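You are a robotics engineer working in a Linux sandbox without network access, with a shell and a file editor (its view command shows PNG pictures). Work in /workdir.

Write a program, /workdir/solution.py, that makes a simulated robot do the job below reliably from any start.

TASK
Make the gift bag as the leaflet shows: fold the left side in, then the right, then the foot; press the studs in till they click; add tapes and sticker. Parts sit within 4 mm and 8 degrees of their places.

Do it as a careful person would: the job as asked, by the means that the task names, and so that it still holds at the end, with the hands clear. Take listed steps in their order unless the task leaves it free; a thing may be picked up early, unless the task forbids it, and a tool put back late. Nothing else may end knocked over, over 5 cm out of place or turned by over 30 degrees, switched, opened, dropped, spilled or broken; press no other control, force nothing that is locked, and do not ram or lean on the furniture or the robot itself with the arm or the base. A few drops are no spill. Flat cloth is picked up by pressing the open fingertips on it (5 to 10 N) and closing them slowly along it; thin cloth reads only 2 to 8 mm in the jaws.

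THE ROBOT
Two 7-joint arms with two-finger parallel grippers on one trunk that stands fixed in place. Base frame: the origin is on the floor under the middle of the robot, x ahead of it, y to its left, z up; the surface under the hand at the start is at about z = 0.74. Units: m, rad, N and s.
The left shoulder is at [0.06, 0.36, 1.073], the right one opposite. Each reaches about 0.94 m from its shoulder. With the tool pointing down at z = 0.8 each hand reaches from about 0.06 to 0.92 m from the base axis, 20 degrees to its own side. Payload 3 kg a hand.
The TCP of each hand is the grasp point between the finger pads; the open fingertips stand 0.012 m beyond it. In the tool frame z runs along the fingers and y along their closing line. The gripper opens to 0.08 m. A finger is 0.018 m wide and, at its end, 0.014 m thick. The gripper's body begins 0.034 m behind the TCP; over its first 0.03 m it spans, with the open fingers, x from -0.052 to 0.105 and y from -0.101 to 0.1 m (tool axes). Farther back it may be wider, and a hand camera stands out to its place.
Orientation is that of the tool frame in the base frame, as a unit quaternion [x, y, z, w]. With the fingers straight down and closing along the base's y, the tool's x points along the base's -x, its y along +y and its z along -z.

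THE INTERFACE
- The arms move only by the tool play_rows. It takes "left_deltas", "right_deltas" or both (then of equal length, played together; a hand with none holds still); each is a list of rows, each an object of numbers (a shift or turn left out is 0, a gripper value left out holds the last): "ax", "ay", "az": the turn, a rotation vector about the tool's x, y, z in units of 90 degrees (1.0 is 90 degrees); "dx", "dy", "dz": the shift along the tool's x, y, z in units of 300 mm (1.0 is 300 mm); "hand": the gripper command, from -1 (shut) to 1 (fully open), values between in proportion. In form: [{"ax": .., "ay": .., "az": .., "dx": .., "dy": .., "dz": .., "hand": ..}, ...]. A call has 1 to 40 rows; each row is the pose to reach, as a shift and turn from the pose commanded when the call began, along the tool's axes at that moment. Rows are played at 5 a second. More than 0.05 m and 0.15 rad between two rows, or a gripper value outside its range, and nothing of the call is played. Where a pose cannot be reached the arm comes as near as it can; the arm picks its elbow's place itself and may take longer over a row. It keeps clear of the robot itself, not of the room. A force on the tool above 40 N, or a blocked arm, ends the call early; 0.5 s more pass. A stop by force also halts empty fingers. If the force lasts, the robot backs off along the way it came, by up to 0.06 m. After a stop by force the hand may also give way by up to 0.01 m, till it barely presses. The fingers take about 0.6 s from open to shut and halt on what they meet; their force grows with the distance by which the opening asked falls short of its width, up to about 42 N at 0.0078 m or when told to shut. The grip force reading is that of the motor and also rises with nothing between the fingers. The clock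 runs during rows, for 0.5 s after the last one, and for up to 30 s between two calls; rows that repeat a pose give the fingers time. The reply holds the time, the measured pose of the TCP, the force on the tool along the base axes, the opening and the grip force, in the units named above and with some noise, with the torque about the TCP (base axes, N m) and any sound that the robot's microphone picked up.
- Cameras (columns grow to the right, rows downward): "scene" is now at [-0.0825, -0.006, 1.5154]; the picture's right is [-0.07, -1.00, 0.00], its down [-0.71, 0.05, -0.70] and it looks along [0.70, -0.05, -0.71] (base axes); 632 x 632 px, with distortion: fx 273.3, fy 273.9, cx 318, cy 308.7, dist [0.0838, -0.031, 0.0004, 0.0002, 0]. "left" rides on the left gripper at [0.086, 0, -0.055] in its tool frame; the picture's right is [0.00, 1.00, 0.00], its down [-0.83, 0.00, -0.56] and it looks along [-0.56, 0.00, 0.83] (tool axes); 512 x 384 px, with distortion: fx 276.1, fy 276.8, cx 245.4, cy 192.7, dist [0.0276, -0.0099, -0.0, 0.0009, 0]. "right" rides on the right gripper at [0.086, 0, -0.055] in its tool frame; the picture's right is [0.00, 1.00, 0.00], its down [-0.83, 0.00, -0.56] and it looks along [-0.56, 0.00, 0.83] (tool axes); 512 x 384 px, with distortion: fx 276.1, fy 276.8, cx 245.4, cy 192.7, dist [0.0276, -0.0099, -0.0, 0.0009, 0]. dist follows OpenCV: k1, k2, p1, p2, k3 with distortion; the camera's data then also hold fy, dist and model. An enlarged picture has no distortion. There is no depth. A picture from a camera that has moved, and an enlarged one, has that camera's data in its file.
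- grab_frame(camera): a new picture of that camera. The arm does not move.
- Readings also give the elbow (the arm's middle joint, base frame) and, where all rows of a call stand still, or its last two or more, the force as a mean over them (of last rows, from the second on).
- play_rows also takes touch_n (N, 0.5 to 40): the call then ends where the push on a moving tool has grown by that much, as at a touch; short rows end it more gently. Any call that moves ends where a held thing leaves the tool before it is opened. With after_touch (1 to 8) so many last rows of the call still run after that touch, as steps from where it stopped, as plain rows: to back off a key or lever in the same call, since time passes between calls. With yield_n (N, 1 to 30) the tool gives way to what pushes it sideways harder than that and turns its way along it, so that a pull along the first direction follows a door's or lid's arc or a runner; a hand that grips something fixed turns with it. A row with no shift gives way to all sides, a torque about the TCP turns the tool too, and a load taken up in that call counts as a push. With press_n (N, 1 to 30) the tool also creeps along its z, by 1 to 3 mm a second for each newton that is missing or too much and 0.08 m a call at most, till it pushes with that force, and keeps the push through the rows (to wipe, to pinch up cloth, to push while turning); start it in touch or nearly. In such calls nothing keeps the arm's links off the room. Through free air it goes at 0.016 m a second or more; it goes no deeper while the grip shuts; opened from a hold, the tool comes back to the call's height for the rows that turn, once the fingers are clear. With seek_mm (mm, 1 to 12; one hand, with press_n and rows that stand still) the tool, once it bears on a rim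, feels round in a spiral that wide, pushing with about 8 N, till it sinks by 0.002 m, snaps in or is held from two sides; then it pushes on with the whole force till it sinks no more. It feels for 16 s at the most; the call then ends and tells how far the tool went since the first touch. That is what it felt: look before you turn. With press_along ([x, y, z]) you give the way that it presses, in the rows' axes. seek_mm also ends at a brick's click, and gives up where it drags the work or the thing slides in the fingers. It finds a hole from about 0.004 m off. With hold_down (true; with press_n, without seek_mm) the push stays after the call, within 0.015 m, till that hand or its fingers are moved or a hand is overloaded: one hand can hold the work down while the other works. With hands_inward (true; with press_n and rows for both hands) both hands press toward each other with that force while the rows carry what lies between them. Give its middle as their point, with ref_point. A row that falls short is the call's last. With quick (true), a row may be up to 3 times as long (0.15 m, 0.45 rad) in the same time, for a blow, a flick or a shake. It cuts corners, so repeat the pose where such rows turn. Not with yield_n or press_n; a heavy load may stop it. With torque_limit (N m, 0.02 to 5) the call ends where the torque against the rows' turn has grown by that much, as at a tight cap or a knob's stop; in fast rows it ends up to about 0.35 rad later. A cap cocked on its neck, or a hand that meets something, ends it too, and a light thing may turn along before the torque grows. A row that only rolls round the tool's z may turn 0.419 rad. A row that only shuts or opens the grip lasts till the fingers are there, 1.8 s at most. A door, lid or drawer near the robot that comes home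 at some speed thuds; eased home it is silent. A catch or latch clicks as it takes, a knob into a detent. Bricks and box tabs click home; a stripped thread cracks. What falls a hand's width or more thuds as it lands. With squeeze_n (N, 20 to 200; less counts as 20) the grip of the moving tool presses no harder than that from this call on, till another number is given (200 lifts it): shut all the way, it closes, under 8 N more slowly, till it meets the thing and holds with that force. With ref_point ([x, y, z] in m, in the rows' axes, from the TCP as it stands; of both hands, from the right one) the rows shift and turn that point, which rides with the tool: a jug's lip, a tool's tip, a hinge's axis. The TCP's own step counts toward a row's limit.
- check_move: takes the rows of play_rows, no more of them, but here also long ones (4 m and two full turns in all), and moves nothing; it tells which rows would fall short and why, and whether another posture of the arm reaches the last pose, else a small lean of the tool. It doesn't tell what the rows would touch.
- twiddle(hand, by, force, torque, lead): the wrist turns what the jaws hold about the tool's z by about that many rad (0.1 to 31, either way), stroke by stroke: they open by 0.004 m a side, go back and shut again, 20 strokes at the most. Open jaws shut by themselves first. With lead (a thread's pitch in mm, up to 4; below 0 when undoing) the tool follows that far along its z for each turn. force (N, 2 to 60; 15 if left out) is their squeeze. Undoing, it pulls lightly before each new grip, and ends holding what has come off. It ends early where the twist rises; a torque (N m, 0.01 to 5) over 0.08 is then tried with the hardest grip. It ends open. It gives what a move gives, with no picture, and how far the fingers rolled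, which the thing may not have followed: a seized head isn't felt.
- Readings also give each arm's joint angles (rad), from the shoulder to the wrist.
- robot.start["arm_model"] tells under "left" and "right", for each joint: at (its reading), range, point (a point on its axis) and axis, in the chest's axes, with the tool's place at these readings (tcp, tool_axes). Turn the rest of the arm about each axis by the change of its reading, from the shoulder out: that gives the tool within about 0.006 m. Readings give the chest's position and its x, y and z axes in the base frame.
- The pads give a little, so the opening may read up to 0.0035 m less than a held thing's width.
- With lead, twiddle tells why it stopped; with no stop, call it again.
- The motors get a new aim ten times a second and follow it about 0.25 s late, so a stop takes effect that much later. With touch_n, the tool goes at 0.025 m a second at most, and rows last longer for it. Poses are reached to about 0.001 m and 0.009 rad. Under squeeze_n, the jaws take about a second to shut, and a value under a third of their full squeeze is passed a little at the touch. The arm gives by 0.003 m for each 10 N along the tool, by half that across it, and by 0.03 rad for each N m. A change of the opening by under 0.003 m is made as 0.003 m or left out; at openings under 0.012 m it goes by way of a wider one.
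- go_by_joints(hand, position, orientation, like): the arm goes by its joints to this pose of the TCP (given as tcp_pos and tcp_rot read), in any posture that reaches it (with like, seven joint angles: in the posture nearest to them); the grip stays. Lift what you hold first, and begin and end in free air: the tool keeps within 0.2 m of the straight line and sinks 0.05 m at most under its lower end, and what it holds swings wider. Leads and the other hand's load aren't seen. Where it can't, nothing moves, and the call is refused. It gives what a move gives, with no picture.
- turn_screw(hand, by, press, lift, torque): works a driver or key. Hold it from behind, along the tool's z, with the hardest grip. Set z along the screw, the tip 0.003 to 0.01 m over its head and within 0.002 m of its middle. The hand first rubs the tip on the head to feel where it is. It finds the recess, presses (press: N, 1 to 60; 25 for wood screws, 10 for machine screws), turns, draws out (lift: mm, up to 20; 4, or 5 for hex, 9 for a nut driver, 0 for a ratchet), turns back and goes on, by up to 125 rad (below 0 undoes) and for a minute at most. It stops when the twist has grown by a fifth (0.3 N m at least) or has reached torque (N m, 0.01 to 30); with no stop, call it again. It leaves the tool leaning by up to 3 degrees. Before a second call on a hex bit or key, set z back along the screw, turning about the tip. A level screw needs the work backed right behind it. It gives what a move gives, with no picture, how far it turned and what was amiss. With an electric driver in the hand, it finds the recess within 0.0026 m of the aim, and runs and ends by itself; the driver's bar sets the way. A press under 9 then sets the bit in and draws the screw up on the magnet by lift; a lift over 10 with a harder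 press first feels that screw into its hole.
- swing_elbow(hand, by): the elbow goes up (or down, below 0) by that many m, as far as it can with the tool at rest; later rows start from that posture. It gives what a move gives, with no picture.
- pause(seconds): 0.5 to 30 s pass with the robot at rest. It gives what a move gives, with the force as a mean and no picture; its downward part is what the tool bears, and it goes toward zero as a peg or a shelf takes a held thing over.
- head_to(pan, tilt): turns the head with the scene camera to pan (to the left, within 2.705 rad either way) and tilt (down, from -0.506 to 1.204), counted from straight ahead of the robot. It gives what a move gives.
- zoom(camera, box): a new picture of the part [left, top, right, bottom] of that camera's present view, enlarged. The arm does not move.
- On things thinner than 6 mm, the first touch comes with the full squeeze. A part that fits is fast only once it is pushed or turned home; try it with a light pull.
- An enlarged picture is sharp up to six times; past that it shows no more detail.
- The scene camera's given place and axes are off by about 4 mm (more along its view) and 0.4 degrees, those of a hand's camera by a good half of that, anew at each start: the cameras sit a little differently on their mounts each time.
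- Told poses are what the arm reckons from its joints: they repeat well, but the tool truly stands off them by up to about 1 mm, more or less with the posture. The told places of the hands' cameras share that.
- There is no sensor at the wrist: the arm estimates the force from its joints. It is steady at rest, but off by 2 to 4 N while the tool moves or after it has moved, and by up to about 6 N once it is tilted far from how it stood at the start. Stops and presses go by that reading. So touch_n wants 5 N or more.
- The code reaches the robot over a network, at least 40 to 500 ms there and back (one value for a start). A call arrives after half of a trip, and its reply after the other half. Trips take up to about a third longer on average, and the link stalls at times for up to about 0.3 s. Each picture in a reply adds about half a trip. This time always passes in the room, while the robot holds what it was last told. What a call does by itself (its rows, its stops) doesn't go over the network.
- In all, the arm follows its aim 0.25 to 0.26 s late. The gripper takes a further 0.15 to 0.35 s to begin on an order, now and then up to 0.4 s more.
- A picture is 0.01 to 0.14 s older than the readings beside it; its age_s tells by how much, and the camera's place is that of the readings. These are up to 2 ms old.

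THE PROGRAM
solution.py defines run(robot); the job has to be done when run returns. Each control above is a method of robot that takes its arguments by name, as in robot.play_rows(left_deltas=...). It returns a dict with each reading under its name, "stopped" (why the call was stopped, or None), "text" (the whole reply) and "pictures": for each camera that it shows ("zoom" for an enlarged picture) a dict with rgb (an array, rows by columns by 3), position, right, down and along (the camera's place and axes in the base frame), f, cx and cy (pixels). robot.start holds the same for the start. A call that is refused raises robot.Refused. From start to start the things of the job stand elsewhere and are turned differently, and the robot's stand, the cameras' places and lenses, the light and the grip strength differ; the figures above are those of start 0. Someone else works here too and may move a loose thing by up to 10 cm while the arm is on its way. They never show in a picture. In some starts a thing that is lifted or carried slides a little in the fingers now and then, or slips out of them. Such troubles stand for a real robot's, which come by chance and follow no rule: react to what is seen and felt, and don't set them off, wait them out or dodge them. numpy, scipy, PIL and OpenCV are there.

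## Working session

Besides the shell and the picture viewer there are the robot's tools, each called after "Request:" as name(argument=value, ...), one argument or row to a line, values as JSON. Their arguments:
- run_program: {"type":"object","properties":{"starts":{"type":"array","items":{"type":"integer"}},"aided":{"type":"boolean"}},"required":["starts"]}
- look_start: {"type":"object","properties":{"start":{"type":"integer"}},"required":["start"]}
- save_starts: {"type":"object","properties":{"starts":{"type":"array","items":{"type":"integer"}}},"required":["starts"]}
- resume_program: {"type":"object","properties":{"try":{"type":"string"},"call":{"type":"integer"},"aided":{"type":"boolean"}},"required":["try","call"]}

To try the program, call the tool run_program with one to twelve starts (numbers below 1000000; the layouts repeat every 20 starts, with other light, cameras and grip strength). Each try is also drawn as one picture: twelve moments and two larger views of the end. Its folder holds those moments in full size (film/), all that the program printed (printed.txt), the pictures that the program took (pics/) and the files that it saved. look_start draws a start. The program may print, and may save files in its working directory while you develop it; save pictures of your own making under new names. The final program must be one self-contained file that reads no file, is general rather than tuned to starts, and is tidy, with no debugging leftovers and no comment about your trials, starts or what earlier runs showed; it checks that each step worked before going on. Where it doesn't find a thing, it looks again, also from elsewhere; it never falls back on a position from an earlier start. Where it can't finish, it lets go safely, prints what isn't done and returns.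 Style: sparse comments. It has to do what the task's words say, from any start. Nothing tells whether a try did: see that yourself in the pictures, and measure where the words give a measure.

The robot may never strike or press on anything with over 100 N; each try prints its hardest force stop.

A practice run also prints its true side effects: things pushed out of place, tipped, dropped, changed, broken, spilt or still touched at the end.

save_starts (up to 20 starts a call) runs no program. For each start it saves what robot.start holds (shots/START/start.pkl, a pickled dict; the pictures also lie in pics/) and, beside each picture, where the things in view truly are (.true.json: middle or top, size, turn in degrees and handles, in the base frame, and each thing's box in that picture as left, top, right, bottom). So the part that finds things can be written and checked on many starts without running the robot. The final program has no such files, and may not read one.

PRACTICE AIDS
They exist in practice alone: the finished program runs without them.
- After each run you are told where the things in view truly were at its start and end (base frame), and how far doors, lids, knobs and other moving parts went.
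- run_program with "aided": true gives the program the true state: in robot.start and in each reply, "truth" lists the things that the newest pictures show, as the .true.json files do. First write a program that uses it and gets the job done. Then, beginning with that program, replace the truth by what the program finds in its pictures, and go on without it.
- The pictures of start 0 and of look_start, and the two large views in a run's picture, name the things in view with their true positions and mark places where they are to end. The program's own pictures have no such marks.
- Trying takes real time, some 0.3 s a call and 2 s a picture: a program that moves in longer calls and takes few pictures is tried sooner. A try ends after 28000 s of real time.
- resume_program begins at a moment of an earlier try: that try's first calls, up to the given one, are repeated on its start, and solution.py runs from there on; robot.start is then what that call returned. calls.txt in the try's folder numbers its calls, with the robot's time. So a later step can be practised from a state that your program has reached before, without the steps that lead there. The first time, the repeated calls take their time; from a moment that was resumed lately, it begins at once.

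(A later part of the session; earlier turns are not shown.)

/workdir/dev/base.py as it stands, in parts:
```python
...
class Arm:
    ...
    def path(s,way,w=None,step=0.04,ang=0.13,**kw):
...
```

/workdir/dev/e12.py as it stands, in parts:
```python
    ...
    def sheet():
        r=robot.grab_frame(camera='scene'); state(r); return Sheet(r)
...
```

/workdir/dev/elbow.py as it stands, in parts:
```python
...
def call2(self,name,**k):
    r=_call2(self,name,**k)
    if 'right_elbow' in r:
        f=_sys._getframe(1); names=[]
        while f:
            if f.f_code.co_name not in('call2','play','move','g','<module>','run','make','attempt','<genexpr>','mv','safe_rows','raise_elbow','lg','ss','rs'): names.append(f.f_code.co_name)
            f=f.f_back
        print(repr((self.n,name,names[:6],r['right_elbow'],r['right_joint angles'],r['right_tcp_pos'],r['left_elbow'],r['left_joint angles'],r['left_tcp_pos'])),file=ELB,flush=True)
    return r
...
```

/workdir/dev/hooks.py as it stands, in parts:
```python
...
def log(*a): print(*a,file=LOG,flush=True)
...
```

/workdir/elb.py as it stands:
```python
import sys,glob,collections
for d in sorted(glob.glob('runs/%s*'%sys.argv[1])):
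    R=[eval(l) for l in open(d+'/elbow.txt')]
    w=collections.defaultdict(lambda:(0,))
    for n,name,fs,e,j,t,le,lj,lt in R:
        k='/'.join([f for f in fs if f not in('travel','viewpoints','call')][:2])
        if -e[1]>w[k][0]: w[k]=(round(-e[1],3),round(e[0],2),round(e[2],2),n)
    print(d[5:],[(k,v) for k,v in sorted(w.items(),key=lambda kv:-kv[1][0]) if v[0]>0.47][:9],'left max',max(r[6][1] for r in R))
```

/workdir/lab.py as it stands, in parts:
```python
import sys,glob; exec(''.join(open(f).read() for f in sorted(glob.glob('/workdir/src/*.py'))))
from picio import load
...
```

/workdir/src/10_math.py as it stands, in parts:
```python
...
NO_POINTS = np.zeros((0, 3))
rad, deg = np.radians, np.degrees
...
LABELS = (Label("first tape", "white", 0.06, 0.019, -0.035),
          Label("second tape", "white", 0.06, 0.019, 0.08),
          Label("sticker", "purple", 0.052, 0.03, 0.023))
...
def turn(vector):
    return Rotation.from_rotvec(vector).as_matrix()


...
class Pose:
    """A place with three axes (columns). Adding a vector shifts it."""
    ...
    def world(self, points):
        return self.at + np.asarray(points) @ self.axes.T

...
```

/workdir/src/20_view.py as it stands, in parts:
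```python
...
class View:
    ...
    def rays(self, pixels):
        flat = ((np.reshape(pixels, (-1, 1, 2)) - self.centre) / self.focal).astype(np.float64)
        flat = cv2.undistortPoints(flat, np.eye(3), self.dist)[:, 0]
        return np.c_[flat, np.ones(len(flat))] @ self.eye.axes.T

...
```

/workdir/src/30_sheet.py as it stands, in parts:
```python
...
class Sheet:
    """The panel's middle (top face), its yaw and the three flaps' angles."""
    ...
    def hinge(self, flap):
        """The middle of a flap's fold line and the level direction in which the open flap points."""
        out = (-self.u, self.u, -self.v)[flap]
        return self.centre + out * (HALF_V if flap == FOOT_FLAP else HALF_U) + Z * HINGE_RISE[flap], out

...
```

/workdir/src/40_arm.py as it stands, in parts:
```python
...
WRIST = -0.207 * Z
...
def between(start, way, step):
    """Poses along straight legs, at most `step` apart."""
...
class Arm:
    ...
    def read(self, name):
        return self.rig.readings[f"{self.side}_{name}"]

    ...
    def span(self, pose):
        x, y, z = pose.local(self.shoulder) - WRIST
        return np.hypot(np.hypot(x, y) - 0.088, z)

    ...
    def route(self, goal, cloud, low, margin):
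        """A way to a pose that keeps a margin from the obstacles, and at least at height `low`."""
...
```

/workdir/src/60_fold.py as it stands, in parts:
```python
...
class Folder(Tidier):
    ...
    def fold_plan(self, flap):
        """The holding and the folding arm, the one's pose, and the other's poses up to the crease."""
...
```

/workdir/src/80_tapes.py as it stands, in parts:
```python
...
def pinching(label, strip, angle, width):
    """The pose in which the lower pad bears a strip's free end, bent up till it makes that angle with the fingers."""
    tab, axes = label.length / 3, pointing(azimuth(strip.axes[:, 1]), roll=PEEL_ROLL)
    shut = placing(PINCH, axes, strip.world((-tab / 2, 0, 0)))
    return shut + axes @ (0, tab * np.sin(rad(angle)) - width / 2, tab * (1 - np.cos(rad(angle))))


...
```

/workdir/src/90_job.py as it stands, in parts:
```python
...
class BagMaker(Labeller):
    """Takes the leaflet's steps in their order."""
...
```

Request:
run_program(
  starts=[181,182,186,187,188,189,191,192,193,195,143,179],
  aided=true,
)

```text
start 181: the program ran to its end; ended at 754 s after 502 calls; force stops 0; side effects: none; picture: runs/132_start181/film.png
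truly, at the start (base frame, m): printed sheet middle [0.478, -0.086, 0.74], turned -92.0 degrees; white tape strip middle [0.453, -0.358, 0.785], turned -90.0 degrees; white tape strip middle [0.513, -0.357, 0.785], turned -90.0 degrees; purple sticker middle [0.578, -0.355, 0.786], turned -90.0 degrees; gold press stud middle [0.383, 0.183, 0.747], turned -115.0 degrees; gold press stud middle [0.465, -0.026, 0.748], turned 18.0 degrees; gold press stud middle [0.351, 0.065, 0.747], turned -162.0 degrees; stud holder middle [0.468, 0.19, 0.748], turned -90.0 degrees; tape strip holder middle [0.518, -0.377, 0.762], turned -90.0 degrees; printed sheet left flap middle [0.484, 0.037, 0.756], turned to 19.7 degrees (shut 180.0, open 0.0); printed sheet right flap middle [0.475, -0.21, 0.756], turned to 19.7 degrees (shut 180.0, open 0.0); leaflet middle [0.723, -0.071, 0.873], turned -90.0 degrees; printed sheet foot flap middle [0.35, -0.082, 0.751], turned to 32.0 degrees (shut 180.0, open 0.0)
truly, at the end (base frame, m): printed sheet middle [0.476, 0.017, 0.74], turned -93.0 degrees; white tape strip middle [0.441, 0.02, 0.744], turned -93.0 degrees; white tape strip middle [0.556, 0.013, 0.744], turned -93.0 degrees; purple sticker middle [0.499, 0.015, 0.744], turned -93.0 degrees; gold press stud middle [0.387, 0.022, 0.749], turned -119.0 degrees; gold press stud middle [0.384, -0.033, 0.749], turned -7.0 degrees; gold press stud middle [0.39, 0.077, 0.749], turned -168.0 degrees; tape strip holder middle [0.518, -0.377, 0.762], turned -90.0 degrees; box lid middle [0.63, 0.82, 0.897], turned -90.0 degrees
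truly, parts that move: printed sheet left flap turns from 180 (shut) to 0 (open) degrees: 19.7 at the start, 19.3 to 180.3 on the way, 179.6 at the end; printed sheet right flap turns from 180 (shut) to 0 (open) degrees: 19.7 at the start, 19.7 to 180.3 on the way, 179.7 at the end; printed sheet foot flap turns from 180 (shut) to 0 (open) degrees: 32 at the start, 32 to 180.3 on the way, 179.6 at the end
setting stud 3: the stud doesn't click
The gift bag is made.

start 182: the program ran to its end; ended at 685 s after 456 calls; force stops 0; side effects: none; picture: runs/132_start182/film.png
truly, at the start (base frame, m): printed sheet middle [0.427, -0.11, 0.74], turned -109.0 degrees; white tape strip middle [0.34, -0.448, 0.785], turned -74.0 degrees; white tape strip middle [0.398, -0.432, 0.785], turned -74.0 degrees; purple sticker middle [0.46, -0.412, 0.786], turned -74.0 degrees; gold press stud middle [0.49, 0.142, 0.747], turned -99.0 degrees; gold press stud middle [0.439, -0.093, 0.748], turned 32.0 degrees; gold press stud middle [0.521, -0.063, 0.748], turned -70.0 degrees; printed sheet left flap middle [0.468, 0.007, 0.756], turned to 19.5 degrees (shut 180.0, open 0.0); leaflet middle [0.685, -0.097, 0.873], turned -92.0 degrees; stud holder middle [0.418, 0.19, 0.748], turned -90.0 degrees; tape strip holder middle [0.408, -0.449, 0.762], turned -74.0 degrees; printed sheet right flap middle [0.388, -0.227, 0.756], turned to 19.5 degrees (shut 180.0, open 0.0); printed sheet foot flap middle [0.306, -0.068, 0.751], turned to 32.0 degrees (shut 180.0, open 0.0)
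truly, at the end (base frame, m): printed sheet middle [0.45, -0.058, 0.74], turned -92.0 degrees; white tape strip middle [0.531, -0.059, 0.744], turned -92.0 degrees; white tape strip middle [0.415, -0.056, 0.744], turned -92.0 degrees; purple sticker middle [0.473, -0.059, 0.744], turned -92.0 degrees; gold press stud middle [0.361, -0.055, 0.749], turned -63.0 degrees; gold press stud middle [0.359, -0.11, 0.749], turned 30.0 degrees; gold press stud middle [0.363, 0.0, 0.749], turned 62.0 degrees; tape strip holder middle [0.408, -0.449, 0.762], turned -74.0 degrees; box lid middle [0.58, 0.82, 0.897], turned -90.0 degrees
truly, parts that move: printed sheet left flap turns from 180 (shut) to 0 (open) degrees: 19.5 at the start, 12.1 to 180.3 on the way, 179.6 at the end; printed sheet right flap turns from 180 (shut) to 0 (open) degrees: 19.5 at the start, 18.7 to 180.3 on the way, 179.7 at the end; printed sheet foot flap turns from 180 (shut) to 0 (open) degrees: 32 at the start, 32 to 180.3 on the way, 179.6 at the end
The gift bag is made.

start 186: the program ran to its end; ended at 865 s after 478 calls; force stops 0; side effects: none; picture: runs/132_start186/film.png
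truly, at the start (base frame, m): printed sheet middle [0.457, -0.036, 0.74], turned -64.0 degrees; white tape strip middle [0.488, -0.333, 0.785], turned -124.0 degrees; white tape strip middle [0.538, -0.367, 0.785], turned -124.0 degrees; purple sticker middle [0.592, -0.402, 0.786], turned -124.0 degrees; gold press stud middle [0.417, 0.187, 0.747], turned -106.0 degrees; gold press stud middle [0.593, 0.283, 0.747], turned -99.0 degrees; gold press stud middle [0.425, -0.043, 0.748], turned -37.0 degrees; stud holder middle [0.468, 0.24, 0.748], turned -90.0 degrees; printed sheet right flap middle [0.512, -0.147, 0.756], turned to 19.7 degrees (shut 180.0, open 0.0); leaflet middle [0.73, -0.039, 0.873], turned -89.0 degrees; tape strip holder middle [0.531, -0.386, 0.762], turned -124.0 degrees; printed sheet left flap middle [0.404, 0.075, 0.756], turned to 19.7 degrees (shut 180.0, open 0.0); printed sheet foot flap middle [0.342, -0.092, 0.751], turned to 32.0 degrees (shut 180.0, open 0.0)
truly, at the end (base frame, m): printed sheet middle [0.495, 0.025, 0.74], turned -86.0 degrees; white tape strip middle [0.575, 0.031, 0.744], turned -86.0 degrees; white tape strip middle [0.461, 0.026, 0.744], turned -84.0 degrees; purple sticker middle [0.518, 0.027, 0.744], turned -86.0 degrees; gold press stud middle [0.403, 0.074, 0.749], turned 0.0 degrees; gold press stud middle [0.41, -0.036, 0.749], turned -94.0 degrees; gold press stud middle [0.407, 0.019, 0.749], turned -33.0 degrees; tape strip holder middle [0.531, -0.386, 0.762], turned -124.0 degrees; stud holder middle [0.468, 0.24, 0.748], turned -90.0 degrees
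truly, parts that move: printed sheet right flap turns from 180 (shut) to 0 (open) degrees: 19.7 at the start, 19.7 to 180.3 on the way, 179.7 at the end; printed sheet left flap turns from 180 (shut) to 0 (open) degrees: 19.7 at the start, 17.6 to 180.3 on the way, 179.6 at the end; printed sheet foot flap turns from 180 (shut) to 0 (open) degrees: 32 at the start, 32 to 180.3 on the way, 179.6 at the end
The gift bag is made.

start 187: the program ran to its end; ended at 669 s after 493 calls; force stops 0; side effects: none; picture: runs/132_start187/film.png
truly, at the start (base frame, m): printed sheet middle [0.399, 0.01, 0.74], turned -73.0 degrees; white tape strip middle [0.407, -0.236, 0.785], turned -95.0 degrees; white tape strip middle [0.467, -0.241, 0.785], turned -95.0 degrees; purple sticker middle [0.532, -0.244, 0.786], turned -95.0 degrees; gold press stud middle [0.448, 0.069, 0.748], turned -63.0 degrees; gold press stud middle [0.475, 0.347, 0.747], turned -107.0 degrees; leaflet middle [0.682, 0.01, 0.873], turned -90.0 degrees; stud holder middle [0.418, 0.29, 0.748], turned -90.0 degrees; printed sheet right flap middle [0.437, -0.108, 0.756], turned to 19.7 degrees (shut 180.0, open 0.0); tape strip holder middle [0.47, -0.261, 0.762], turned -95.0 degrees; printed sheet left flap middle [0.365, 0.129, 0.756], turned to 19.7 degrees (shut 180.0, open 0.0); printed sheet foot flap middle [0.277, -0.027, 0.751], turned to 32.0 degrees (shut 180.0, open 0.0)
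truly, at the end (base frame, m): printed sheet middle [0.432, 0.078, 0.74], turned -88.0 degrees; white tape strip middle [0.397, 0.078, 0.744], turned -88.0 degrees; white tape strip middle [0.51, 0.082, 0.744], turned -87.0 degrees; purple sticker middle [0.454, 0.08, 0.744], turned -87.0 degrees; gold press stud middle [0.345, 0.019, 0.749], turned -132.0 degrees; gold press stud middle [0.343, 0.074, 0.749], turned -62.0 degrees; gold press stud middle [0.341, 0.129, 0.749], turned -106.0 degrees; stud holder middle [0.418, 0.29, 0.748], turned -90.0 degrees; tape strip holder middle [0.47, -0.261, 0.762], turned -95.0 degrees
truly, parts that move: printed sheet right flap turns from 180 (shut) to 0 (open) degrees: 19.7 at the start, 19.6 to 180.3 on the way, 179.7 at the end; printed sheet left flap turns from 180 (shut) to 0 (open) degrees: 19.7 at the start, 19 to 180.3 on the way, 179.6 at the end; printed sheet foot flap turns from 180 (shut) to 0 (open) degrees: 32 at the start, 32 to 180.3 on the way, 179.6 at the end
The gift bag is made.

start 188: the program ran to its end; ended at 860 s after 590 calls; force stops 0; side effects: none; picture: runs/132_start188/film.png
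truly, at the start (base frame, m): printed sheet middle [0.715, 0.027, 0.74], turned 85.0 degrees; white tape strip middle [0.631, -0.319, 0.785], turned -129.0 degrees; white tape strip middle [0.678, -0.357, 0.785], turned -129.0 degrees; purple sticker middle [0.73, -0.396, 0.786], turned -129.0 degrees; gold press stud middle [0.767, 0.328, 0.747], turned -34.0 degrees; gold press stud middle [0.831, 0.284, 0.747], turned 145.0 degrees; gold press stud middle [0.837, 0.244, 0.747], turned 92.0 degrees; printed sheet left flap middle [0.703, -0.096, 0.756], turned to 19.5 degrees (shut 180.0, open 0.0); tape strip holder middle [0.669, -0.376, 0.762], turned -129.0 degrees; printed sheet foot flap middle [0.843, 0.016, 0.751], turned to 32.0 degrees (shut 180.0, open 0.0); stud holder middle [0.718, 0.24, 0.748], turned -90.0 degrees; printed sheet right flap middle [0.725, 0.15, 0.756], turned to 19.5 degrees (shut 180.0, open 0.0); leaflet middle [0.975, 0.09, 0.873], turned -89.0 degrees
truly, at the end (base frame, m): printed sheet middle [0.662, -0.005, 0.74], turned -89.0 degrees; white tape strip middle [0.628, -0.005, 0.744], turned -89.0 degrees; white tape strip middle [0.743, -0.003, 0.744], turned -89.0 degrees; purple sticker middle [0.685, -0.003, 0.744], turned -89.0 degrees; gold press stud middle [0.572, 0.049, 0.749], turned -30.0 degrees; gold press stud middle [0.573, -0.061, 0.749], turned 147.0 degrees; gold press stud middle [0.573, -0.006, 0.749], turned 86.0 degrees; tape strip holder middle [0.669, -0.376, 0.762], turned -129.0 degrees
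truly, parts that move: printed sheet left flap turns from 180 (shut) to 0 (open) degrees: 19.5 at the start, 17.9 to 180.3 on the way, 179.6 at the end; printed sheet foot flap turns from 180 (shut) to 0 (open) degrees: 32 at the start, 32 to 180.3 on the way, 179.6 at the end; printed sheet right flap turns from 180 (shut) to 0 (open) degrees: 19.5 at the start, 18.1 to 180.3 on the way, 179.7 at the end
The gift bag is made.

start 189: the program ran to its end; ended at 689 s after 462 calls; force stops 0; side effects: none; picture: runs/132_start189/film.png
truly, at the start (base frame, m): printed sheet middle [0.415, -0.027, 0.74], turned -89.0 degrees; white tape strip middle [0.445, -0.32, 0.785], turned -104.0 degrees; white tape strip middle [0.504, -0.334, 0.785], turned -104.0 degrees; purple sticker middle [0.567, -0.347, 0.786], turned -104.0 degrees; gold press stud middle [0.459, -0.019, 0.748], turned -160.0 degrees; gold press stud middle [0.46, 0.029, 0.748], turned -147.0 degrees; gold press stud middle [0.331, 0.319, 0.747], turned 147.0 degrees; leaflet middle [0.678, 0.041, 0.873], turned -86.0 degrees; tape strip holder middle [0.504, -0.355, 0.762], turned -104.0 degrees; printed sheet left flap middle [0.414, 0.097, 0.756], turned to 19.7 degrees (shut 180.0, open 0.0); stud holder middle [0.418, 0.29, 0.748], turned -90.0 degrees; printed sheet right flap middle [0.419, -0.151, 0.756], turned to 19.7 degrees (shut 180.0, open 0.0); printed sheet foot flap middle [0.287, -0.029, 0.751], turned to 32.0 degrees (shut 180.0, open 0.0)
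truly, at the end (base frame, m): printed sheet middle [0.411, 0.04, 0.74], turned -89.0 degrees; white tape strip middle [0.494, 0.043, 0.744], turned -89.0 degrees; white tape strip middle [0.377, 0.04, 0.744], turned -89.0 degrees; purple sticker middle [0.434, 0.043, 0.744], turned -89.0 degrees; gold press stud middle [0.323, -0.017, 0.749], turned -150.0 degrees; gold press stud middle [0.321, 0.093, 0.749], turned -147.0 degrees; gold press stud middle [0.322, 0.038, 0.749], turned 148.0 degrees; tape strip holder middle [0.504, -0.355, 0.762], turned -104.0 degrees; stud holder middle [0.418, 0.29, 0.748], turned -90.0 degrees
truly, parts that move: printed sheet left flap turns from 180 (shut) to 0 (open) degrees: 19.7 at the start, 19.7 to 180.3 on the way, 179.6 at the end; printed sheet right flap turns from 180 (shut) to 0 (open) degrees: 19.7 at the start, 19.7 to 180.3 on the way, 179.7 at the end; printed sheet foot flap turns from 180 (shut) to 0 (open) degrees: 32 at the start, 32 to 180.3 on the way, 179.6 at the end
The gift bag is made.

start 191: the program ran to its end; ended at 619 s after 458 calls; force stops 0; side effects: none; picture: runs/132_start191/film.png
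truly, at the start (base frame, m): printed sheet middle [0.466, -0.095, 0.74], turned -102.0 degrees; white tape strip middle [0.346, -0.388, 0.785], turned -84.0 degrees; white tape strip middle [0.405, -0.382, 0.785], turned -84.0 degrees; purple sticker middle [0.47, -0.373, 0.786], turned -84.0 degrees; gold press stud middle [0.594, 0.294, 0.747], turned 116.0 degrees; gold press stud middle [0.583, 0.213, 0.747], turned 18.0 degrees; gold press stud middle [0.345, 0.103, 0.747], turned 116.0 degrees; printed sheet right flap middle [0.442, -0.217, 0.756], turned to 19.5 degrees (shut 180.0, open 0.0); printed sheet foot flap middle [0.341, -0.069, 0.751], turned to 32.0 degrees (shut 180.0, open 0.0); tape strip holder middle [0.412, -0.401, 0.762], turned -84.0 degrees; stud holder middle [0.468, 0.24, 0.748], turned -90.0 degrees; leaflet middle [0.72, 0.022, 0.873], turned -90.0 degrees; printed sheet left flap middle [0.492, 0.025, 0.756], turned to 19.5 degrees (shut 180.0, open 0.0)
truly, at the end (base frame, m): printed sheet middle [0.496, -0.023, 0.74], turned -91.0 degrees; white tape strip middle [0.575, -0.025, 0.744], turned -92.0 degrees; white tape strip middle [0.46, -0.022, 0.744], turned -91.0 degrees; purple sticker middle [0.517, -0.023, 0.744], turned -91.0 degrees; gold press stud middle [0.406, -0.077, 0.749], turned 117.0 degrees; gold press stud middle [0.408, 0.033, 0.749], turned 16.0 degrees; gold press stud middle [0.407, -0.022, 0.749], turned 115.0 degrees; tape strip holder middle [0.412, -0.401, 0.762], turned -84.0 degrees; stud holder middle [0.468, 0.24, 0.748], turned -90.0 degrees
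truly, parts that move: printed sheet right flap turns from 180 (shut) to 0 (open) degrees: 19.5 at the start, 19.1 to 180.3 on the way, 179.7 at the end; printed sheet foot flap turns from 180 (shut) to 0 (open) degrees: 32 at the start, 32 to 180.3 on the way, 179.6 at the end; printed sheet left flap turns from 180 (shut) to 0 (open) degrees: 19.5 at the start, 19.5 to 180.3 on the way, 179.6 at the end
laying the second tape: stopped in row 14 (right hand): the arm was blocked (arm near the robot's body); the commanded pose is now the measured one
laying the second tape: stopped in row 2 (right hand): the arm was blocked (arm near the robot's body); the commanded pose is now the measured one
laying the second tape: stopped in row 2 (right hand): the arm was blocked (arm near the robot's body); the commanded pose is now the measured one
The gift bag is made.

start 192: the program ran to its end; ended at 952 s after 557 calls; force stops 0; side effects: none; picture: runs/132_start192/film.png
truly, at the start (base frame, m): printed sheet middle [0.516, -0.017, 0.74], turned -78.0 degrees; white tape strip middle [0.398, -0.411, 0.785], turned -58.0 degrees; white tape strip middle [0.449, -0.38, 0.785], turned -58.0 degrees; purple sticker middle [0.503, -0.343, 0.786], turned -58.0 degrees; gold press stud middle [0.583, -0.006, 0.748], turned 17.0 degrees; stud holder middle [0.518, 0.24, 0.748], turned -90.0 degrees; printed sheet right flap middle [0.543, -0.138, 0.756], turned to 19.7 degrees (shut 180.0, open 0.0); printed sheet left flap middle [0.492, 0.104, 0.756], turned to 19.7 degrees (shut 180.0, open 0.0); leaflet middle [0.783, 0.004, 0.873], turned -89.0 degrees; tape strip holder middle [0.464, -0.394, 0.762], turned -58.0 degrees; printed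 sheet foot flap middle [0.391, -0.044, 0.751], turned to 32.0 degrees (shut 180.0, open 0.0)
truly, at the end (base frame, m): printed sheet middle [0.525, 0.002, 0.74], turned -89.0 degrees; white tape strip middle [0.398, -0.411, 0.785], turned -58.0 degrees; white tape strip middle [0.449, -0.38, 0.785], turned -58.0 degrees; purple sticker middle [0.503, -0.343, 0.786], turned -58.0 degrees; gold press stud middle [0.435, 0.055, 0.749], turned 155.0 degrees; gold press stud middle [0.436, 0.0, 0.749], turned -150.0 degrees; tape strip holder middle [0.464, -0.394, 0.762], turned -58.0 degrees; stud holder middle [0.518, 0.24, 0.748], turned -90.0 degrees
truly, parts that move: printed sheet right flap turns from 180 (shut) to 0 (open) degrees: 19.7 at the start, 19.7 to 180.3 on the way, 179.7 at the end; printed sheet left flap turns from 180 (shut) to 0 (open) degrees: 19.7 at the start, 18.2 to 180.3 on the way, 179.6 at the end; printed sheet foot flap turns from 180 (shut) to 0 (open) degrees: 32 at the start, 32 to 180.3 on the way, 179.6 at the end
folding the left side: the stud has gone
setting stud 2: stopped in row 11 (left hand): the held thing left the tool; the commanded pose is now the measured one
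setting stud 3: no loose stud is to be seen
setting stud 3: no loose stud is to be seen
setting stud 3: no loose stud is to be seen
setting stud 3: no loose stud is to be seen
setting stud 3: no loose stud is to be seen
setting stud 3: no loose stud is to be seen
Not done: setting stud 3; laying the first tape; smoothing the first tape; laying the second tape; smoothing the second tape; laying the sticker; smoothing the sticker; leaving the bag on the table

start 193: the program ran to its end; ended at 787 s after 476 calls; force stops 0; side effects: none; picture: runs/132_start193/film.png
truly, at the start (base frame, m): printed sheet middle [0.429, -0.097, 0.74], turned -98.0 degrees; white tape strip middle [0.426, -0.386, 0.785], turned -126.0 degrees; white tape strip middle [0.475, -0.422, 0.785], turned -126.0 degrees; purple sticker middle [0.529, -0.458, 0.786], turned -126.0 degrees; gold press stud middle [0.445, 0.17, 0.747], turned -78.0 degrees; gold press stud middle [0.594, -0.089, 0.747], turned 46.0 degrees; gold press stud middle [0.588, -0.131, 0.747], turned 168.0 degrees; tape strip holder middle [0.467, -0.441, 0.762], turned -126.0 degrees; printed sheet right flap middle [0.414, -0.22, 0.756], turned to 19.5 degrees (shut 180.0, open 0.0); leaflet middle [0.73, -0.129, 0.873], turned -91.0 degrees; printed sheet left flap middle [0.448, 0.025, 0.756], turned to 19.5 degrees (shut 180.0, open 0.0); stud holder middle [0.452, 0.202, 0.748], turned -126.0 degrees; printed sheet foot flap middle [0.303, -0.08, 0.751], turned to 32.0 degrees (shut 180.0, open 0.0)
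truly, at the end (base frame, m): printed sheet middle [0.438, -0.045, 0.74], turned -96.0 degrees; white tape strip middle [0.52, -0.053, 0.744], turned -96.0 degrees; white tape strip middle [0.404, -0.041, 0.744], turned -96.0 degrees; purple sticker middle [0.461, -0.047, 0.744], turned -96.0 degrees; gold press stud middle [0.35, -0.037, 0.749], turned -136.0 degrees; gold press stud middle [0.344, -0.091, 0.749], turned 22.0 degrees; gold press stud middle [0.355, 0.018, 0.749], turned 161.0 degrees; tape strip holder middle [0.467, -0.441, 0.762], turned -126.0 degrees; stud holder middle [0.452, 0.202, 0.748], turned -126.0 degrees
truly, parts that move: printed sheet right flap turns from 180 (shut) to 0 (open) degrees: 19.5 at the start, 19.5 to 180.3 on the way, 179.7 at the end; printed sheet left flap turns from 180 (shut) to 0 (open) degrees: 19.5 at the start, 19.5 to 180.3 on the way, 179.6 at the end; printed sheet foot flap turns from 180 (shut) to 0 (open) degrees: 32 at the start, 32 to 180.3 on the way, 179.6 at the end
setting stud 2: the stud has gone
The gift bag is made.

start 195: the program ran to its end; ended at 441 s after 328 calls; force stops 0; side effects: none; picture: runs/132_start195/film.png
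truly, at the start (base frame, m): printed sheet middle [0.393, 0.078, 0.74], turned -95.0 degrees; white tape strip middle [0.325, -0.299, 0.785], turned -56.0 degrees; white tape strip middle [0.375, -0.265, 0.785], turned -56.0 degrees; purple sticker middle [0.427, -0.227, 0.786], turned -56.0 degrees; gold press stud middle [0.391, 0.353, 0.747], turned 132.0 degrees; gold press stud middle [0.444, 0.123, 0.748], turned -94.0 degrees; gold press stud middle [0.525, 0.309, 0.747], turned -136.0 degrees; leaflet middle [0.651, 0.035, 0.873], turned -86.0 degrees; stud holder middle [0.418, 0.29, 0.748], turned -90.0 degrees; printed sheet right flap middle [0.385, -0.046, 0.756], turned to 19.5 degrees (shut 180.0, open 0.0); tape strip holder middle [0.39, -0.279, 0.762], turned -56.0 degrees; printed sheet left flap middle [0.404, 0.201, 0.756], turned to 19.5 degrees (shut 180.0, open 0.0)
truly, at the end (base frame, m): printed sheet middle [0.396, 0.018, 0.74], turned -95.0 degrees; white tape strip middle [0.325, -0.299, 0.785], turned -56.0 degrees; white tape strip middle [0.375, -0.265, 0.785], turned -56.0 degrees; purple sticker middle [0.427, -0.227, 0.786], turned -56.0 degrees; gold press stud middle [0.391, 0.353, 0.747], turned 132.0 degrees; gold press stud middle [0.46, 0.38, 0.747], turned -94.0 degrees; gold press stud middle [0.525, 0.309, 0.747], turned -136.0 degrees; tape strip holder middle [0.39, -0.279, 0.762], turned -56.0 degrees; stud holder middle [0.418, 0.29, 0.748], turned -90.0 degrees
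truly, parts that move: printed sheet right flap turns from 180 (shut) to 0 (open) degrees: 19.5 at the start, 19.5 to 180.3 on the way, 173.3 at the end; printed sheet left flap turns from 180 (shut) to 0 (open) degrees: 19.5 at the start, 19.4 to 180.3 on the way, 174.7 at the end; printed sheet foot flap turns from 180 (shut) to 0 (open) degrees: 32 at the start, 32 to 32 on the way, 32 at the end
folding the foot: a hand doesn't get to its place
folding the foot: a hand doesn't get to its place
folding the foot: a hand doesn't get to its place
folding the foot: a hand doesn't get to its place
folding the foot: a hand doesn't get to its place
folding the foot: a hand doesn't get to its place
Not done: folding the foot; setting stud 1; setting stud 2; setting stud 3; laying the first tape; smoothing the first tape; laying the second tape; smoothing the second tape; laying the sticker; smoothing the sticker; leaving the bag on the table

start 143: the program ran to its end; ended at 813 s after 539 calls; force stops 0; side effects: none; picture: runs/132_start143/film.png
truly, at the start (base frame, m): printed sheet middle [0.49, 0.015, 0.74], turned -110.0 degrees; white tape strip middle [0.368, -0.167, 0.785], turned -102.0 degrees; white tape strip middle [0.426, -0.18, 0.785], turned -102.0 degrees; purple sticker middle [0.49, -0.192, 0.786], turned -102.0 degrees; stud holder middle [0.468, 0.29, 0.748], turned -90.0 degrees; leaflet middle [0.736, 0.011, 0.873], turned -90.0 degrees; printed sheet left flap middle [0.532, 0.131, 0.756], turned to 19.7 degrees (shut 180.0, open 0.0); printed sheet foot flap middle [0.369, 0.058, 0.751], turned to 32.0 degrees (shut 180.0, open 0.0); printed sheet right flap middle [0.45, -0.102, 0.756], turned to 19.7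 degrees (shut 180.0, open 0.0); tape strip holder middle [0.427, -0.201, 0.762], turned -102.0 degrees
truly, at the end (base frame, m): printed sheet middle [0.482, 0.093, 0.74], turned -88.0 degrees; white tape strip middle [0.563, 0.096, 0.744], turned -88.0 degrees; white tape strip middle [0.447, 0.093, 0.744], turned -89.0 degrees; purple sticker middle [0.505, 0.095, 0.744], turned -88.0 degrees; gold press stud middle [0.393, 0.09, 0.749], turned 34.0 degrees; gold press stud middle [0.392, 0.145, 0.749], turned 169.0 degrees; gold press stud middle [0.395, 0.035, 0.749], turned 84.0 degrees; stud holder middle [0.468, 0.29, 0.748], turned -90.0 degrees; tape strip holder middle [0.427, -0.201, 0.762], turned -102.0 degrees
truly, parts that move: printed sheet left flap turns from 180 (shut) to 0 (open) degrees: 19.7 at the start, 18.3 to 180.3 on the way, 179.6 at the end; printed sheet foot flap turns from 180 (shut) to 0 (open) degrees: 32 at the start, 32 to 180.3 on the way, 179.6 at the end; printed sheet right flap turns from 180 (shut) to 0 (open) degrees: 19.7 at the start, 19.7 to 180.3 on the way, 179.7 at the end
folding the left side: the stud isn't to be seen there
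The gift bag is made.

start 179: the program ran to its end; ended at 906 s after 541 calls; force stops 0; side effects: none; picture: runs/132_start179/film.png
truly, at the start (base frame, m): printed sheet middle [0.522, -0.186, 0.74], turned -81.0 degrees; white tape strip middle [0.537, -0.45, 0.785], turned -66.0 degrees; white tape strip middle [0.592, -0.425, 0.785], turned -66.0 degrees; purple sticker middle [0.65, -0.397, 0.786], turned -66.0 degrees; gold press stud middle [0.521, -0.115, 0.748], turned -52.0 degrees; gold press stud middle [0.579, 0.007, 0.747], turned 65.0 degrees; printed sheet left flap middle [0.503, -0.064, 0.756], turned to 19.6 degrees (shut 180.0, open 0.0); printed sheet right flap middle [0.543, -0.308, 0.756], turned to 19.6 degrees (shut 180.0, open 0.0); stud holder middle [0.518, 0.19, 0.748], turned -90.0 degrees; printed sheet foot flap middle [0.396, -0.207, 0.751], turned to 32.0 degrees (shut 180.0, open 0.0); tape strip holder middle [0.604, -0.441, 0.762], turned -66.0 degrees
truly, at the end (base frame, m): printed sheet middle [0.491, -0.072, 0.74], turned -87.0 degrees; white tape strip middle [0.571, -0.066, 0.744], turned -87.0 degrees; white tape strip middle [0.456, -0.072, 0.744], turned -87.0 degrees; purple sticker middle [0.514, -0.07, 0.744], turned -87.0 degrees; gold press stud middle [0.399, -0.021, 0.749], turned 65.0 degrees; gold press stud middle [0.402, -0.076, 0.749], turned 86.0 degrees; gold press stud middle [0.405, -0.131, 0.749], turned 156.0 degrees; tape strip holder middle [0.604, -0.441, 0.762], turned -66.0 degrees
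truly, parts that move: printed sheet left flap turns from 180 (shut) to 0 (open) degrees: 19.6 at the start, 19.2 to 180.3 on the way, 179.6 at the end; printed sheet right flap turns from 180 (shut) to 0 (open) degrees: 19.6 at the start, 19.6 to 180.3 on the way, 179.7 at the end; printed sheet foot flap turns from 180 (shut) to 0 (open) degrees: 32 at the start, 32 to 180.3 on the way, 179.6 at the end
The gift bag is made.
```

```bash
cd /workdir; python3 elb.py 132 | cut -c1-230; python3 - <<'E'
import re
L=open('/workdir/runs/132_start191/log.txt').read().splitlines()
b=[int(re.search(r'! (\d+)',l).group(1)) for l in L if 'blocked' in l]; print(b)
for l in open('/workdir/runs/132_start191/elbow.txt'):
    r=eval(l)
    if b[0]-14<=r[0]<=b[-1]+5: print(r[0],r[1][:5],r[2][1:4],[round(x,2) for x in r[3]],[round(x,2) for x in r[4]],[round(x,2) for x in r[5]])
E
grep -A12 "attempt folding the foot" runs/132_start195/log.txt | cut -c1-250
```

```text
132_start143 [] left max 0.642
132_start179 [('park/survey', (0.535, 0.02, 1.35, 433)), ('park/recover', (0.477, 0.05, 1.38, 535))] left max 0.5201
132_start181 [] left max 0.581
132_start182 [] left max 0.5502
132_start186 [] left max 0.591
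132_start187 [] left max 0.654
132_start188 [] left max 0.509
132_start189 [] left max 0.57
132_start191 [] left max 0.5241
132_start192 [] left max 0.463
132_start193 [] left max 0.5671
132_start195 [] left max 0.651
[362, 363, 364]
348 play_ ['park', 'survey', 'peel'] [-0.01, -0.34, 1.39] [-0.07, -0.48, 0.13, 2.69, 0.08, 0.93, 0.02] [0.43, -0.34, 1.02]
349 play_ ['park', 'survey', 'peel'] [-0.03, -0.35, 1.39] [-0.23, -0.55, -0.08, 2.53, -0.04, 1.16, -0.29] [0.42, -0.48, 1.1]
350 play_ ['park', 'survey', 'peel'] [-0.03, -0.35, 1.39] [-0.23, -0.55, -0.08, 2.53, -0.05, 1.16, -0.29] [0.42, -0.48, 1.1]
352 play_ ['travel', 'viewpoints', 'peel'] [-0.03, -0.35, 1.39] [-0.19, -0.54, -0.03, 2.78, -0.06, 1.0, -0.25] [0.38, -0.43, 1.0]
353 play_ ['travel', 'viewpoints', 'peel'] [0.02, -0.35, 1.4] [-0.12, -0.38, 0.04, 2.95, -0.04, 0.77, -0.2] [0.34, -0.39, 0.9]
355 play_ ['travel', 'peel', 'lay'] [0.06, -0.33, 1.4] [-0.3, -0.27, 0.41, 3.02, -0.52, 0.52, 0.42] [0.34, -0.37, 0.86]
356 play_ ['travel', 'peel', 'lay'] [0.16, -0.35, 1.38] [-0.44, 0.06, 0.72, 2.88, -1.21, 0.79, 1.29] [0.34, -0.35, 0.81]
357 play_ ['lay', '_run_code', '_run_module_as_main'] [0.2, -0.38, 1.37] [-0.47, 0.2, 0.64, 2.85, -1.42, 0.83, 1.4] [0.34, -0.37, 0.79]
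358 play_ ['lay', '_run_code', '_run_module_as_main'] [0.17, -0.36, 1.38] [-0.48, 0.1, 0.65, 2.88, -1.35, 0.78, 1.32] [0.34, -0.38, 0.8]
359 play_ ['lay', '_run_code', '_run_module_as_main'] [0.18, -0.37, 1.37] [-0.46, 0.16, 0.65, 2.86, -1.36, 0.81, 1.37] [0.34, -0.37, 0.8]
360 play_ ['lay', '_run_code', '_run_module_as_main'] [0.18, -0.37, 1.37] [-0.46, 0.15, 0.65, 2.86, -1.36, 0.81, 1.36] [0.34, -0.37, 0.8]
361 play_ ['lay', '_run_code', '_run_module_as_main'] [0.18, -0.37, 1.37] [-0.46, 0.15, 0.65, 2.86, -1.36, 0.81, 1.36] [0.34, -0.37, 0.8]
362 play_ ['lay', '_run_code', '_run_module_as_main'] [0.1, -0.32, 1.39] [-0.43, -0.15, 0.66, 2.96, -1.07, 0.7, 1.07] [0.34, -0.38, 0.85]
363 play_ ['park', 'recover', '_run_code'] [0.1, -0.32, 1.39] [-0.43, -0.15, 0.66, 2.96, -1.07, 0.7, 1.07] [0.34, -0.38, 0.85]
364 play_ ['park', 'recover', '_run_code'] [0.1, -0.32, 1.39] [-0.43, -0.15, 0.66, 2.96, -1.07, 0.7, 1.07] [0.34, -0.38, 0.85]
365 play_ ['park', 'recover', '_run_code'] [-0.05, -0.34, 1.38] [-0.15, -0.59, 0.03, 2.88, -0.37, 0.82, 0.07] [0.39, -0.44, 0.99]
366 play_ ['park', 'recover', '_run_code'] [-0.04, -0.37, 1.38] [-0.1, -0.56, -0.2, 2.52, -0.11, 1.17, -0.22] [0.42, -0.48, 1.1]
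368 play_ ['travel', 'viewpoints', 'lay'] [-0.04, -0.36, 1.38] [-0.03, -0.57, -0.07, 2.64, -0.05, 1.07, -0.06] [0.42, -0.4, 1.06]
369 play_ ['travel', 'viewpoints', 'lay'] [-0.01, -0.36, 1.39] [0.11, -0.46, 0.13, 2.71, 0.07, 0.9, 0.18] [0.42, -0.27, 1.01]
 176   244 >attempt folding the foot
 178   244  survey S(0.397 0.127 -95) err [0.5 0.  0.4] 0.4 ang [175. 174.  31.] true ['', '', ''] studs [[391, 353], [461, 379], [525, 308]] fix 3
 178   244 >fold 2
 178   244  free_shift [   0. -100.    0.] cost 0.100 room -0.066
 178   244  free_shift [   0. -100.    0.] cost 0.100 room -0.066
 178   244 >drag [   0. -100.    0.]
 187   260  refit S(0.397 0.128 -95) err [0.7 0.5 0.4] 0.3 ang [175. 173.  31.] true ['175.1', '173.8', '32.0']
 195   269  press right want 15 load 16.0 depth 7.0 sunk 0.4
 204   283  survey S(0.397 0.019 -95) err [0.6 0.8 0.4] 0.5 ang [175. 173.  31.] true ['', '', ''] studs [[391, 353], [461, 379], [525, 308]] fix 3
 204   283  free_shift [0. 0. 0.] cost 0.000 room 0.034
   ! 210 ["left hand out of reach, approached as far as the arm can: row 3 (row 3: the arm would meet the robot's body; short by 0.005 m and 0.035 rad)"] None
   ! 211 ["left hand out of reach, approached as far as the arm can: row 2 (row 2: the arm would meet the robot's body; short by 0.021 m and 0.14 rad)"] None
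   ! 212 ["left hand out of reach, approached as far as the arm can: row 2 (row 2: the arm would meet the robot's body; short by 0.021 m and 0.14 rad)"] None
```

```bash
cd /workdir && python3 - <<'E'
import glob,re
for l in open('/workdir/runs/132_start195/elbow.txt'):
    r=eval(l)
    if 204<=r[0]<=211: print(r[0],r[2][1:3],[round(x,2) for x in r[6]],[round(x,2) for x in r[7]],[round(x,2) for x in r[8]])
o=[]
for f in sorted(glob.glob('runs/1[0-3]*/log.txt')):
    t=open(f).read(); m=re.search(r'>fold 2(.*?)want 25',t,re.S)
    if m:
        s=re.findall(r'S\((\S+) (\S+) (\S+)\)',m.group(1))
        if s and float(s[-1][0])<0.43: o.append((s[-1],f[5:17],m.group(1).count('out of reach')))
for x in sorted(o): print(*x[0],x[1],x[2],end=' | ')
E
echo; grep -h "out of reach" runs/1[123]*/log.txt | sed -E 's/[0-9.]+//g' | sort | uniq -c | sort -rn | cut -c1-220 | head; grep -c "out of reach" runs/1[123]*/log.txt | grep -v ":0"
```

```text
205 ['fold', 'finish_flap'] [-0.04, 0.34, 1.38] [-0.26, -0.59, -0.03, 2.59, -0.02, 1.15, -0.4] [0.41, 0.46, 1.09]
206 ['fold', 'finish_flap'] [-0.08, 0.34, 1.37] [-0.14, -0.7, -0.02, 2.74, -0.01, 1.1, -0.68] [0.38, 0.41, 1.06]
207 ['fold', 'finish_flap'] [-0.11, 0.36, 1.35] [0.03, -0.79, -0.01, 2.87, -0.01, 1.06, -0.92] [0.36, 0.36, 1.03]
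208 ['fold', 'finish_flap'] [-0.12, 0.4, 1.35] [0.21, -0.84, -0.0, 2.97, -0.0, 1.0, -1.13] [0.33, 0.3, 1.0]
209 ['fold', 'finish_flap'] [0.0, 0.59, 1.3] [1.1, -0.98, -0.69, 3.03, -0.78, 1.08, -0.77] [0.3, 0.23, 0.97]
210 ['fold', 'finish_flap'] [0.13, 0.62, 1.26] [1.57, -1.08, -0.95, 3.03, -1.16, 1.24, -0.62] [0.28, 0.19, 0.94]
211 ['fold', 'finish_flap'] [0.13, 0.62, 1.26] [1.57, -1.08, -0.95, 3.03, -1.15, 1.24, -0.62] [0.28, 0.19, 0.94]
0.365 -0.054 -88 116_start117 0 | 0.366 -0.067 -89 108_start97/ 0 | 0.367 -0.055 -89 111_start117 0 | 0.368 -0.057 -89 113_start117 0 | 0.372 -0.063 -88 117_start137 0 | 0.376 -0.052 -89 116_start37/ 0 | 0.386 0.016 -95 117_start135 0 | 0.389 -0.058 -89 124_start157 0 | 0.397 0.018 -95 111_start115 0 | 0.405 0.032 -97 117_start130 2 | 0.406 0.029 -93 117_start136 0 | 0.406 0.029 -93 121_start156 0 | 0.406 0.033 -97 116_start10/ 2 | 0.407 0.024 -95 121_start155 0 | 0.407 0.030 -93 111_start116 0 | 0.415 0.032 -97 108_start90/ 0 | 0.415 0.058 -89 126_start167 0 | 0.416 -0.060 -92 116_start102 0 | 0.416 0.032 -97 121_start150 0 | 0.416 0.035 -97 111_start110 0 | 0.417 0.026 -89 132_start189 0 | 0.417 0.027 -89 117_start129 0 | 0.417 0.028 -89 121_start149 0 | 0.417 0.028 -89 126_start169 0 | 0.418 0.033 -97 126_start170 0 | 
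     24    !  ["left hand out of reach, approached as far as the arm can: row  (row : the arm would meet the robot's body; short by  m and  rad)"] None
     17    !  ['left hand out of reach, approached as far as the arm can: row  (row : joint ,  at its end ( is at the shoulder); short by  m and  rad)'] None
runs/116_start10/log.txt:11
runs/117_start130/log.txt:6
runs/132_start195/log.txt:24
```

```bash
cd /workdir && cat > /tmp/t.py <<'E'
import sys; sys.path.insert(0,'/workdir')
exec(''.join(open(f).read() for f in sorted(__import__('glob').glob('/workdir/src/*.py'))))
class R: readings={'left_tcp_pos':[0,0,1],'left_tcp_rot':[0,1,0,0],'right_tcp_pos':[0,0,1],'right_tcp_rot':[0,1,0,0],'left_width':.03,'right_width':.03}
L,Rr=Arm(R,'left',1),Arm(R,'right',-1)
j=BagMaker.__new__(BagMaker); j.left,j.right=L,Rr
for c,yaw in (((0.397,0.019),-95),((0.365,-0.054),-88),((0.418,0.033),-97),((0.415,0.058),-89)):
    j.sheet=Sheet([*c,0.741,rad(yaw),*rad([175,175,32])])
    h,f,hold,sw=j.fold_plan(2); g=sw[0]+j.sheet.hinge(2)[1]*0.01+Z*0.11
    L.aim=L.rest; w=L.route(g,NO_POINTS,0.87,0.025)
    print(len(w),[round(L.span(p),3) for p in between(L.rest,w,0.045)])
for at,yaw in (((0.346,-0.388),-84),((0.34,-0.448),-74),((0.325,-0.299),-56),((0.368,-0.167),-102),((0.368,-0.285),-121),((0.37,-0.305),-98)):
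    s=Pose((*at,0.785),turn(Z*rad(yaw))); p=pinching(LABELS[0],s,0,0.0)
    print(at,[round(Rr.span(p+s.axes@q),3) for q in ((0,0,0),(0.005,0,0.02),(0.01,0,0.045),(0.01,0,0.06))],(p.world(WRIST)-Rr.shoulder).round(3))
print(L.span(L.rest))
E
python3 /tmp/t.py | sed 's/np.float64//g; s/[()]//g'
```

```text
4 [0.374, 0.357, 0.341, 0.326, 0.311, 0.296, 0.282, 0.269, 0.257, 0.246, 0.236, 0.227, 0.219, 0.208, 0.198, 0.19, 0.184, 0.181, 0.179, 0.179, 0.181, 0.185, 0.19, 0.196, 0.204, 0.213, 0.213]
4 [0.374, 0.355, 0.338, 0.321, 0.304, 0.289, 0.275, 0.263, 0.252, 0.242, 0.234, 0.227, 0.223, 0.219, 0.217, 0.218, 0.223, 0.229, 0.238, 0.249, 0.261, 0.274, 0.288, 0.303, 0.318, 0.318]
4 [0.374, 0.358, 0.343, 0.328, 0.314, 0.3, 0.287, 0.275, 0.263, 0.252, 0.242, 0.233, 0.226, 0.213, 0.202, 0.193, 0.185, 0.179, 0.175, 0.172, 0.172, 0.174, 0.177, 0.181, 0.187, 0.195, 0.195]
4 [0.374, 0.358, 0.342, 0.327, 0.313, 0.299, 0.286, 0.273, 0.261, 0.25, 0.24, 0.231, 0.223, 0.211, 0.2, 0.192, 0.185, 0.181, 0.179, 0.179, 0.182, 0.186, 0.192, 0.199, 0.207, 0.207]
0.346, -0.388 [0.232, 0.223, 0.215, 0.212] [ 0.27   0.125 -0.117]
0.34, -0.448 [0.192, 0.182, 0.173, 0.167] [ 0.238  0.059 -0.117]
0.325, -0.299 [0.199, 0.19, 0.18, 0.176] [ 0.179  0.188 -0.117]
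0.368, -0.167 [0.415, 0.408, 0.402, 0.401] [ 0.34   0.343 -0.117]
0.368, -0.285 [0.372, 0.365, 0.358, 0.357] [ 0.387  0.206 -0.117]
0.37, -0.305 [0.322, 0.314, 0.307, 0.305] [ 0.331  0.207 -0.117]
0.3737816151407716
```

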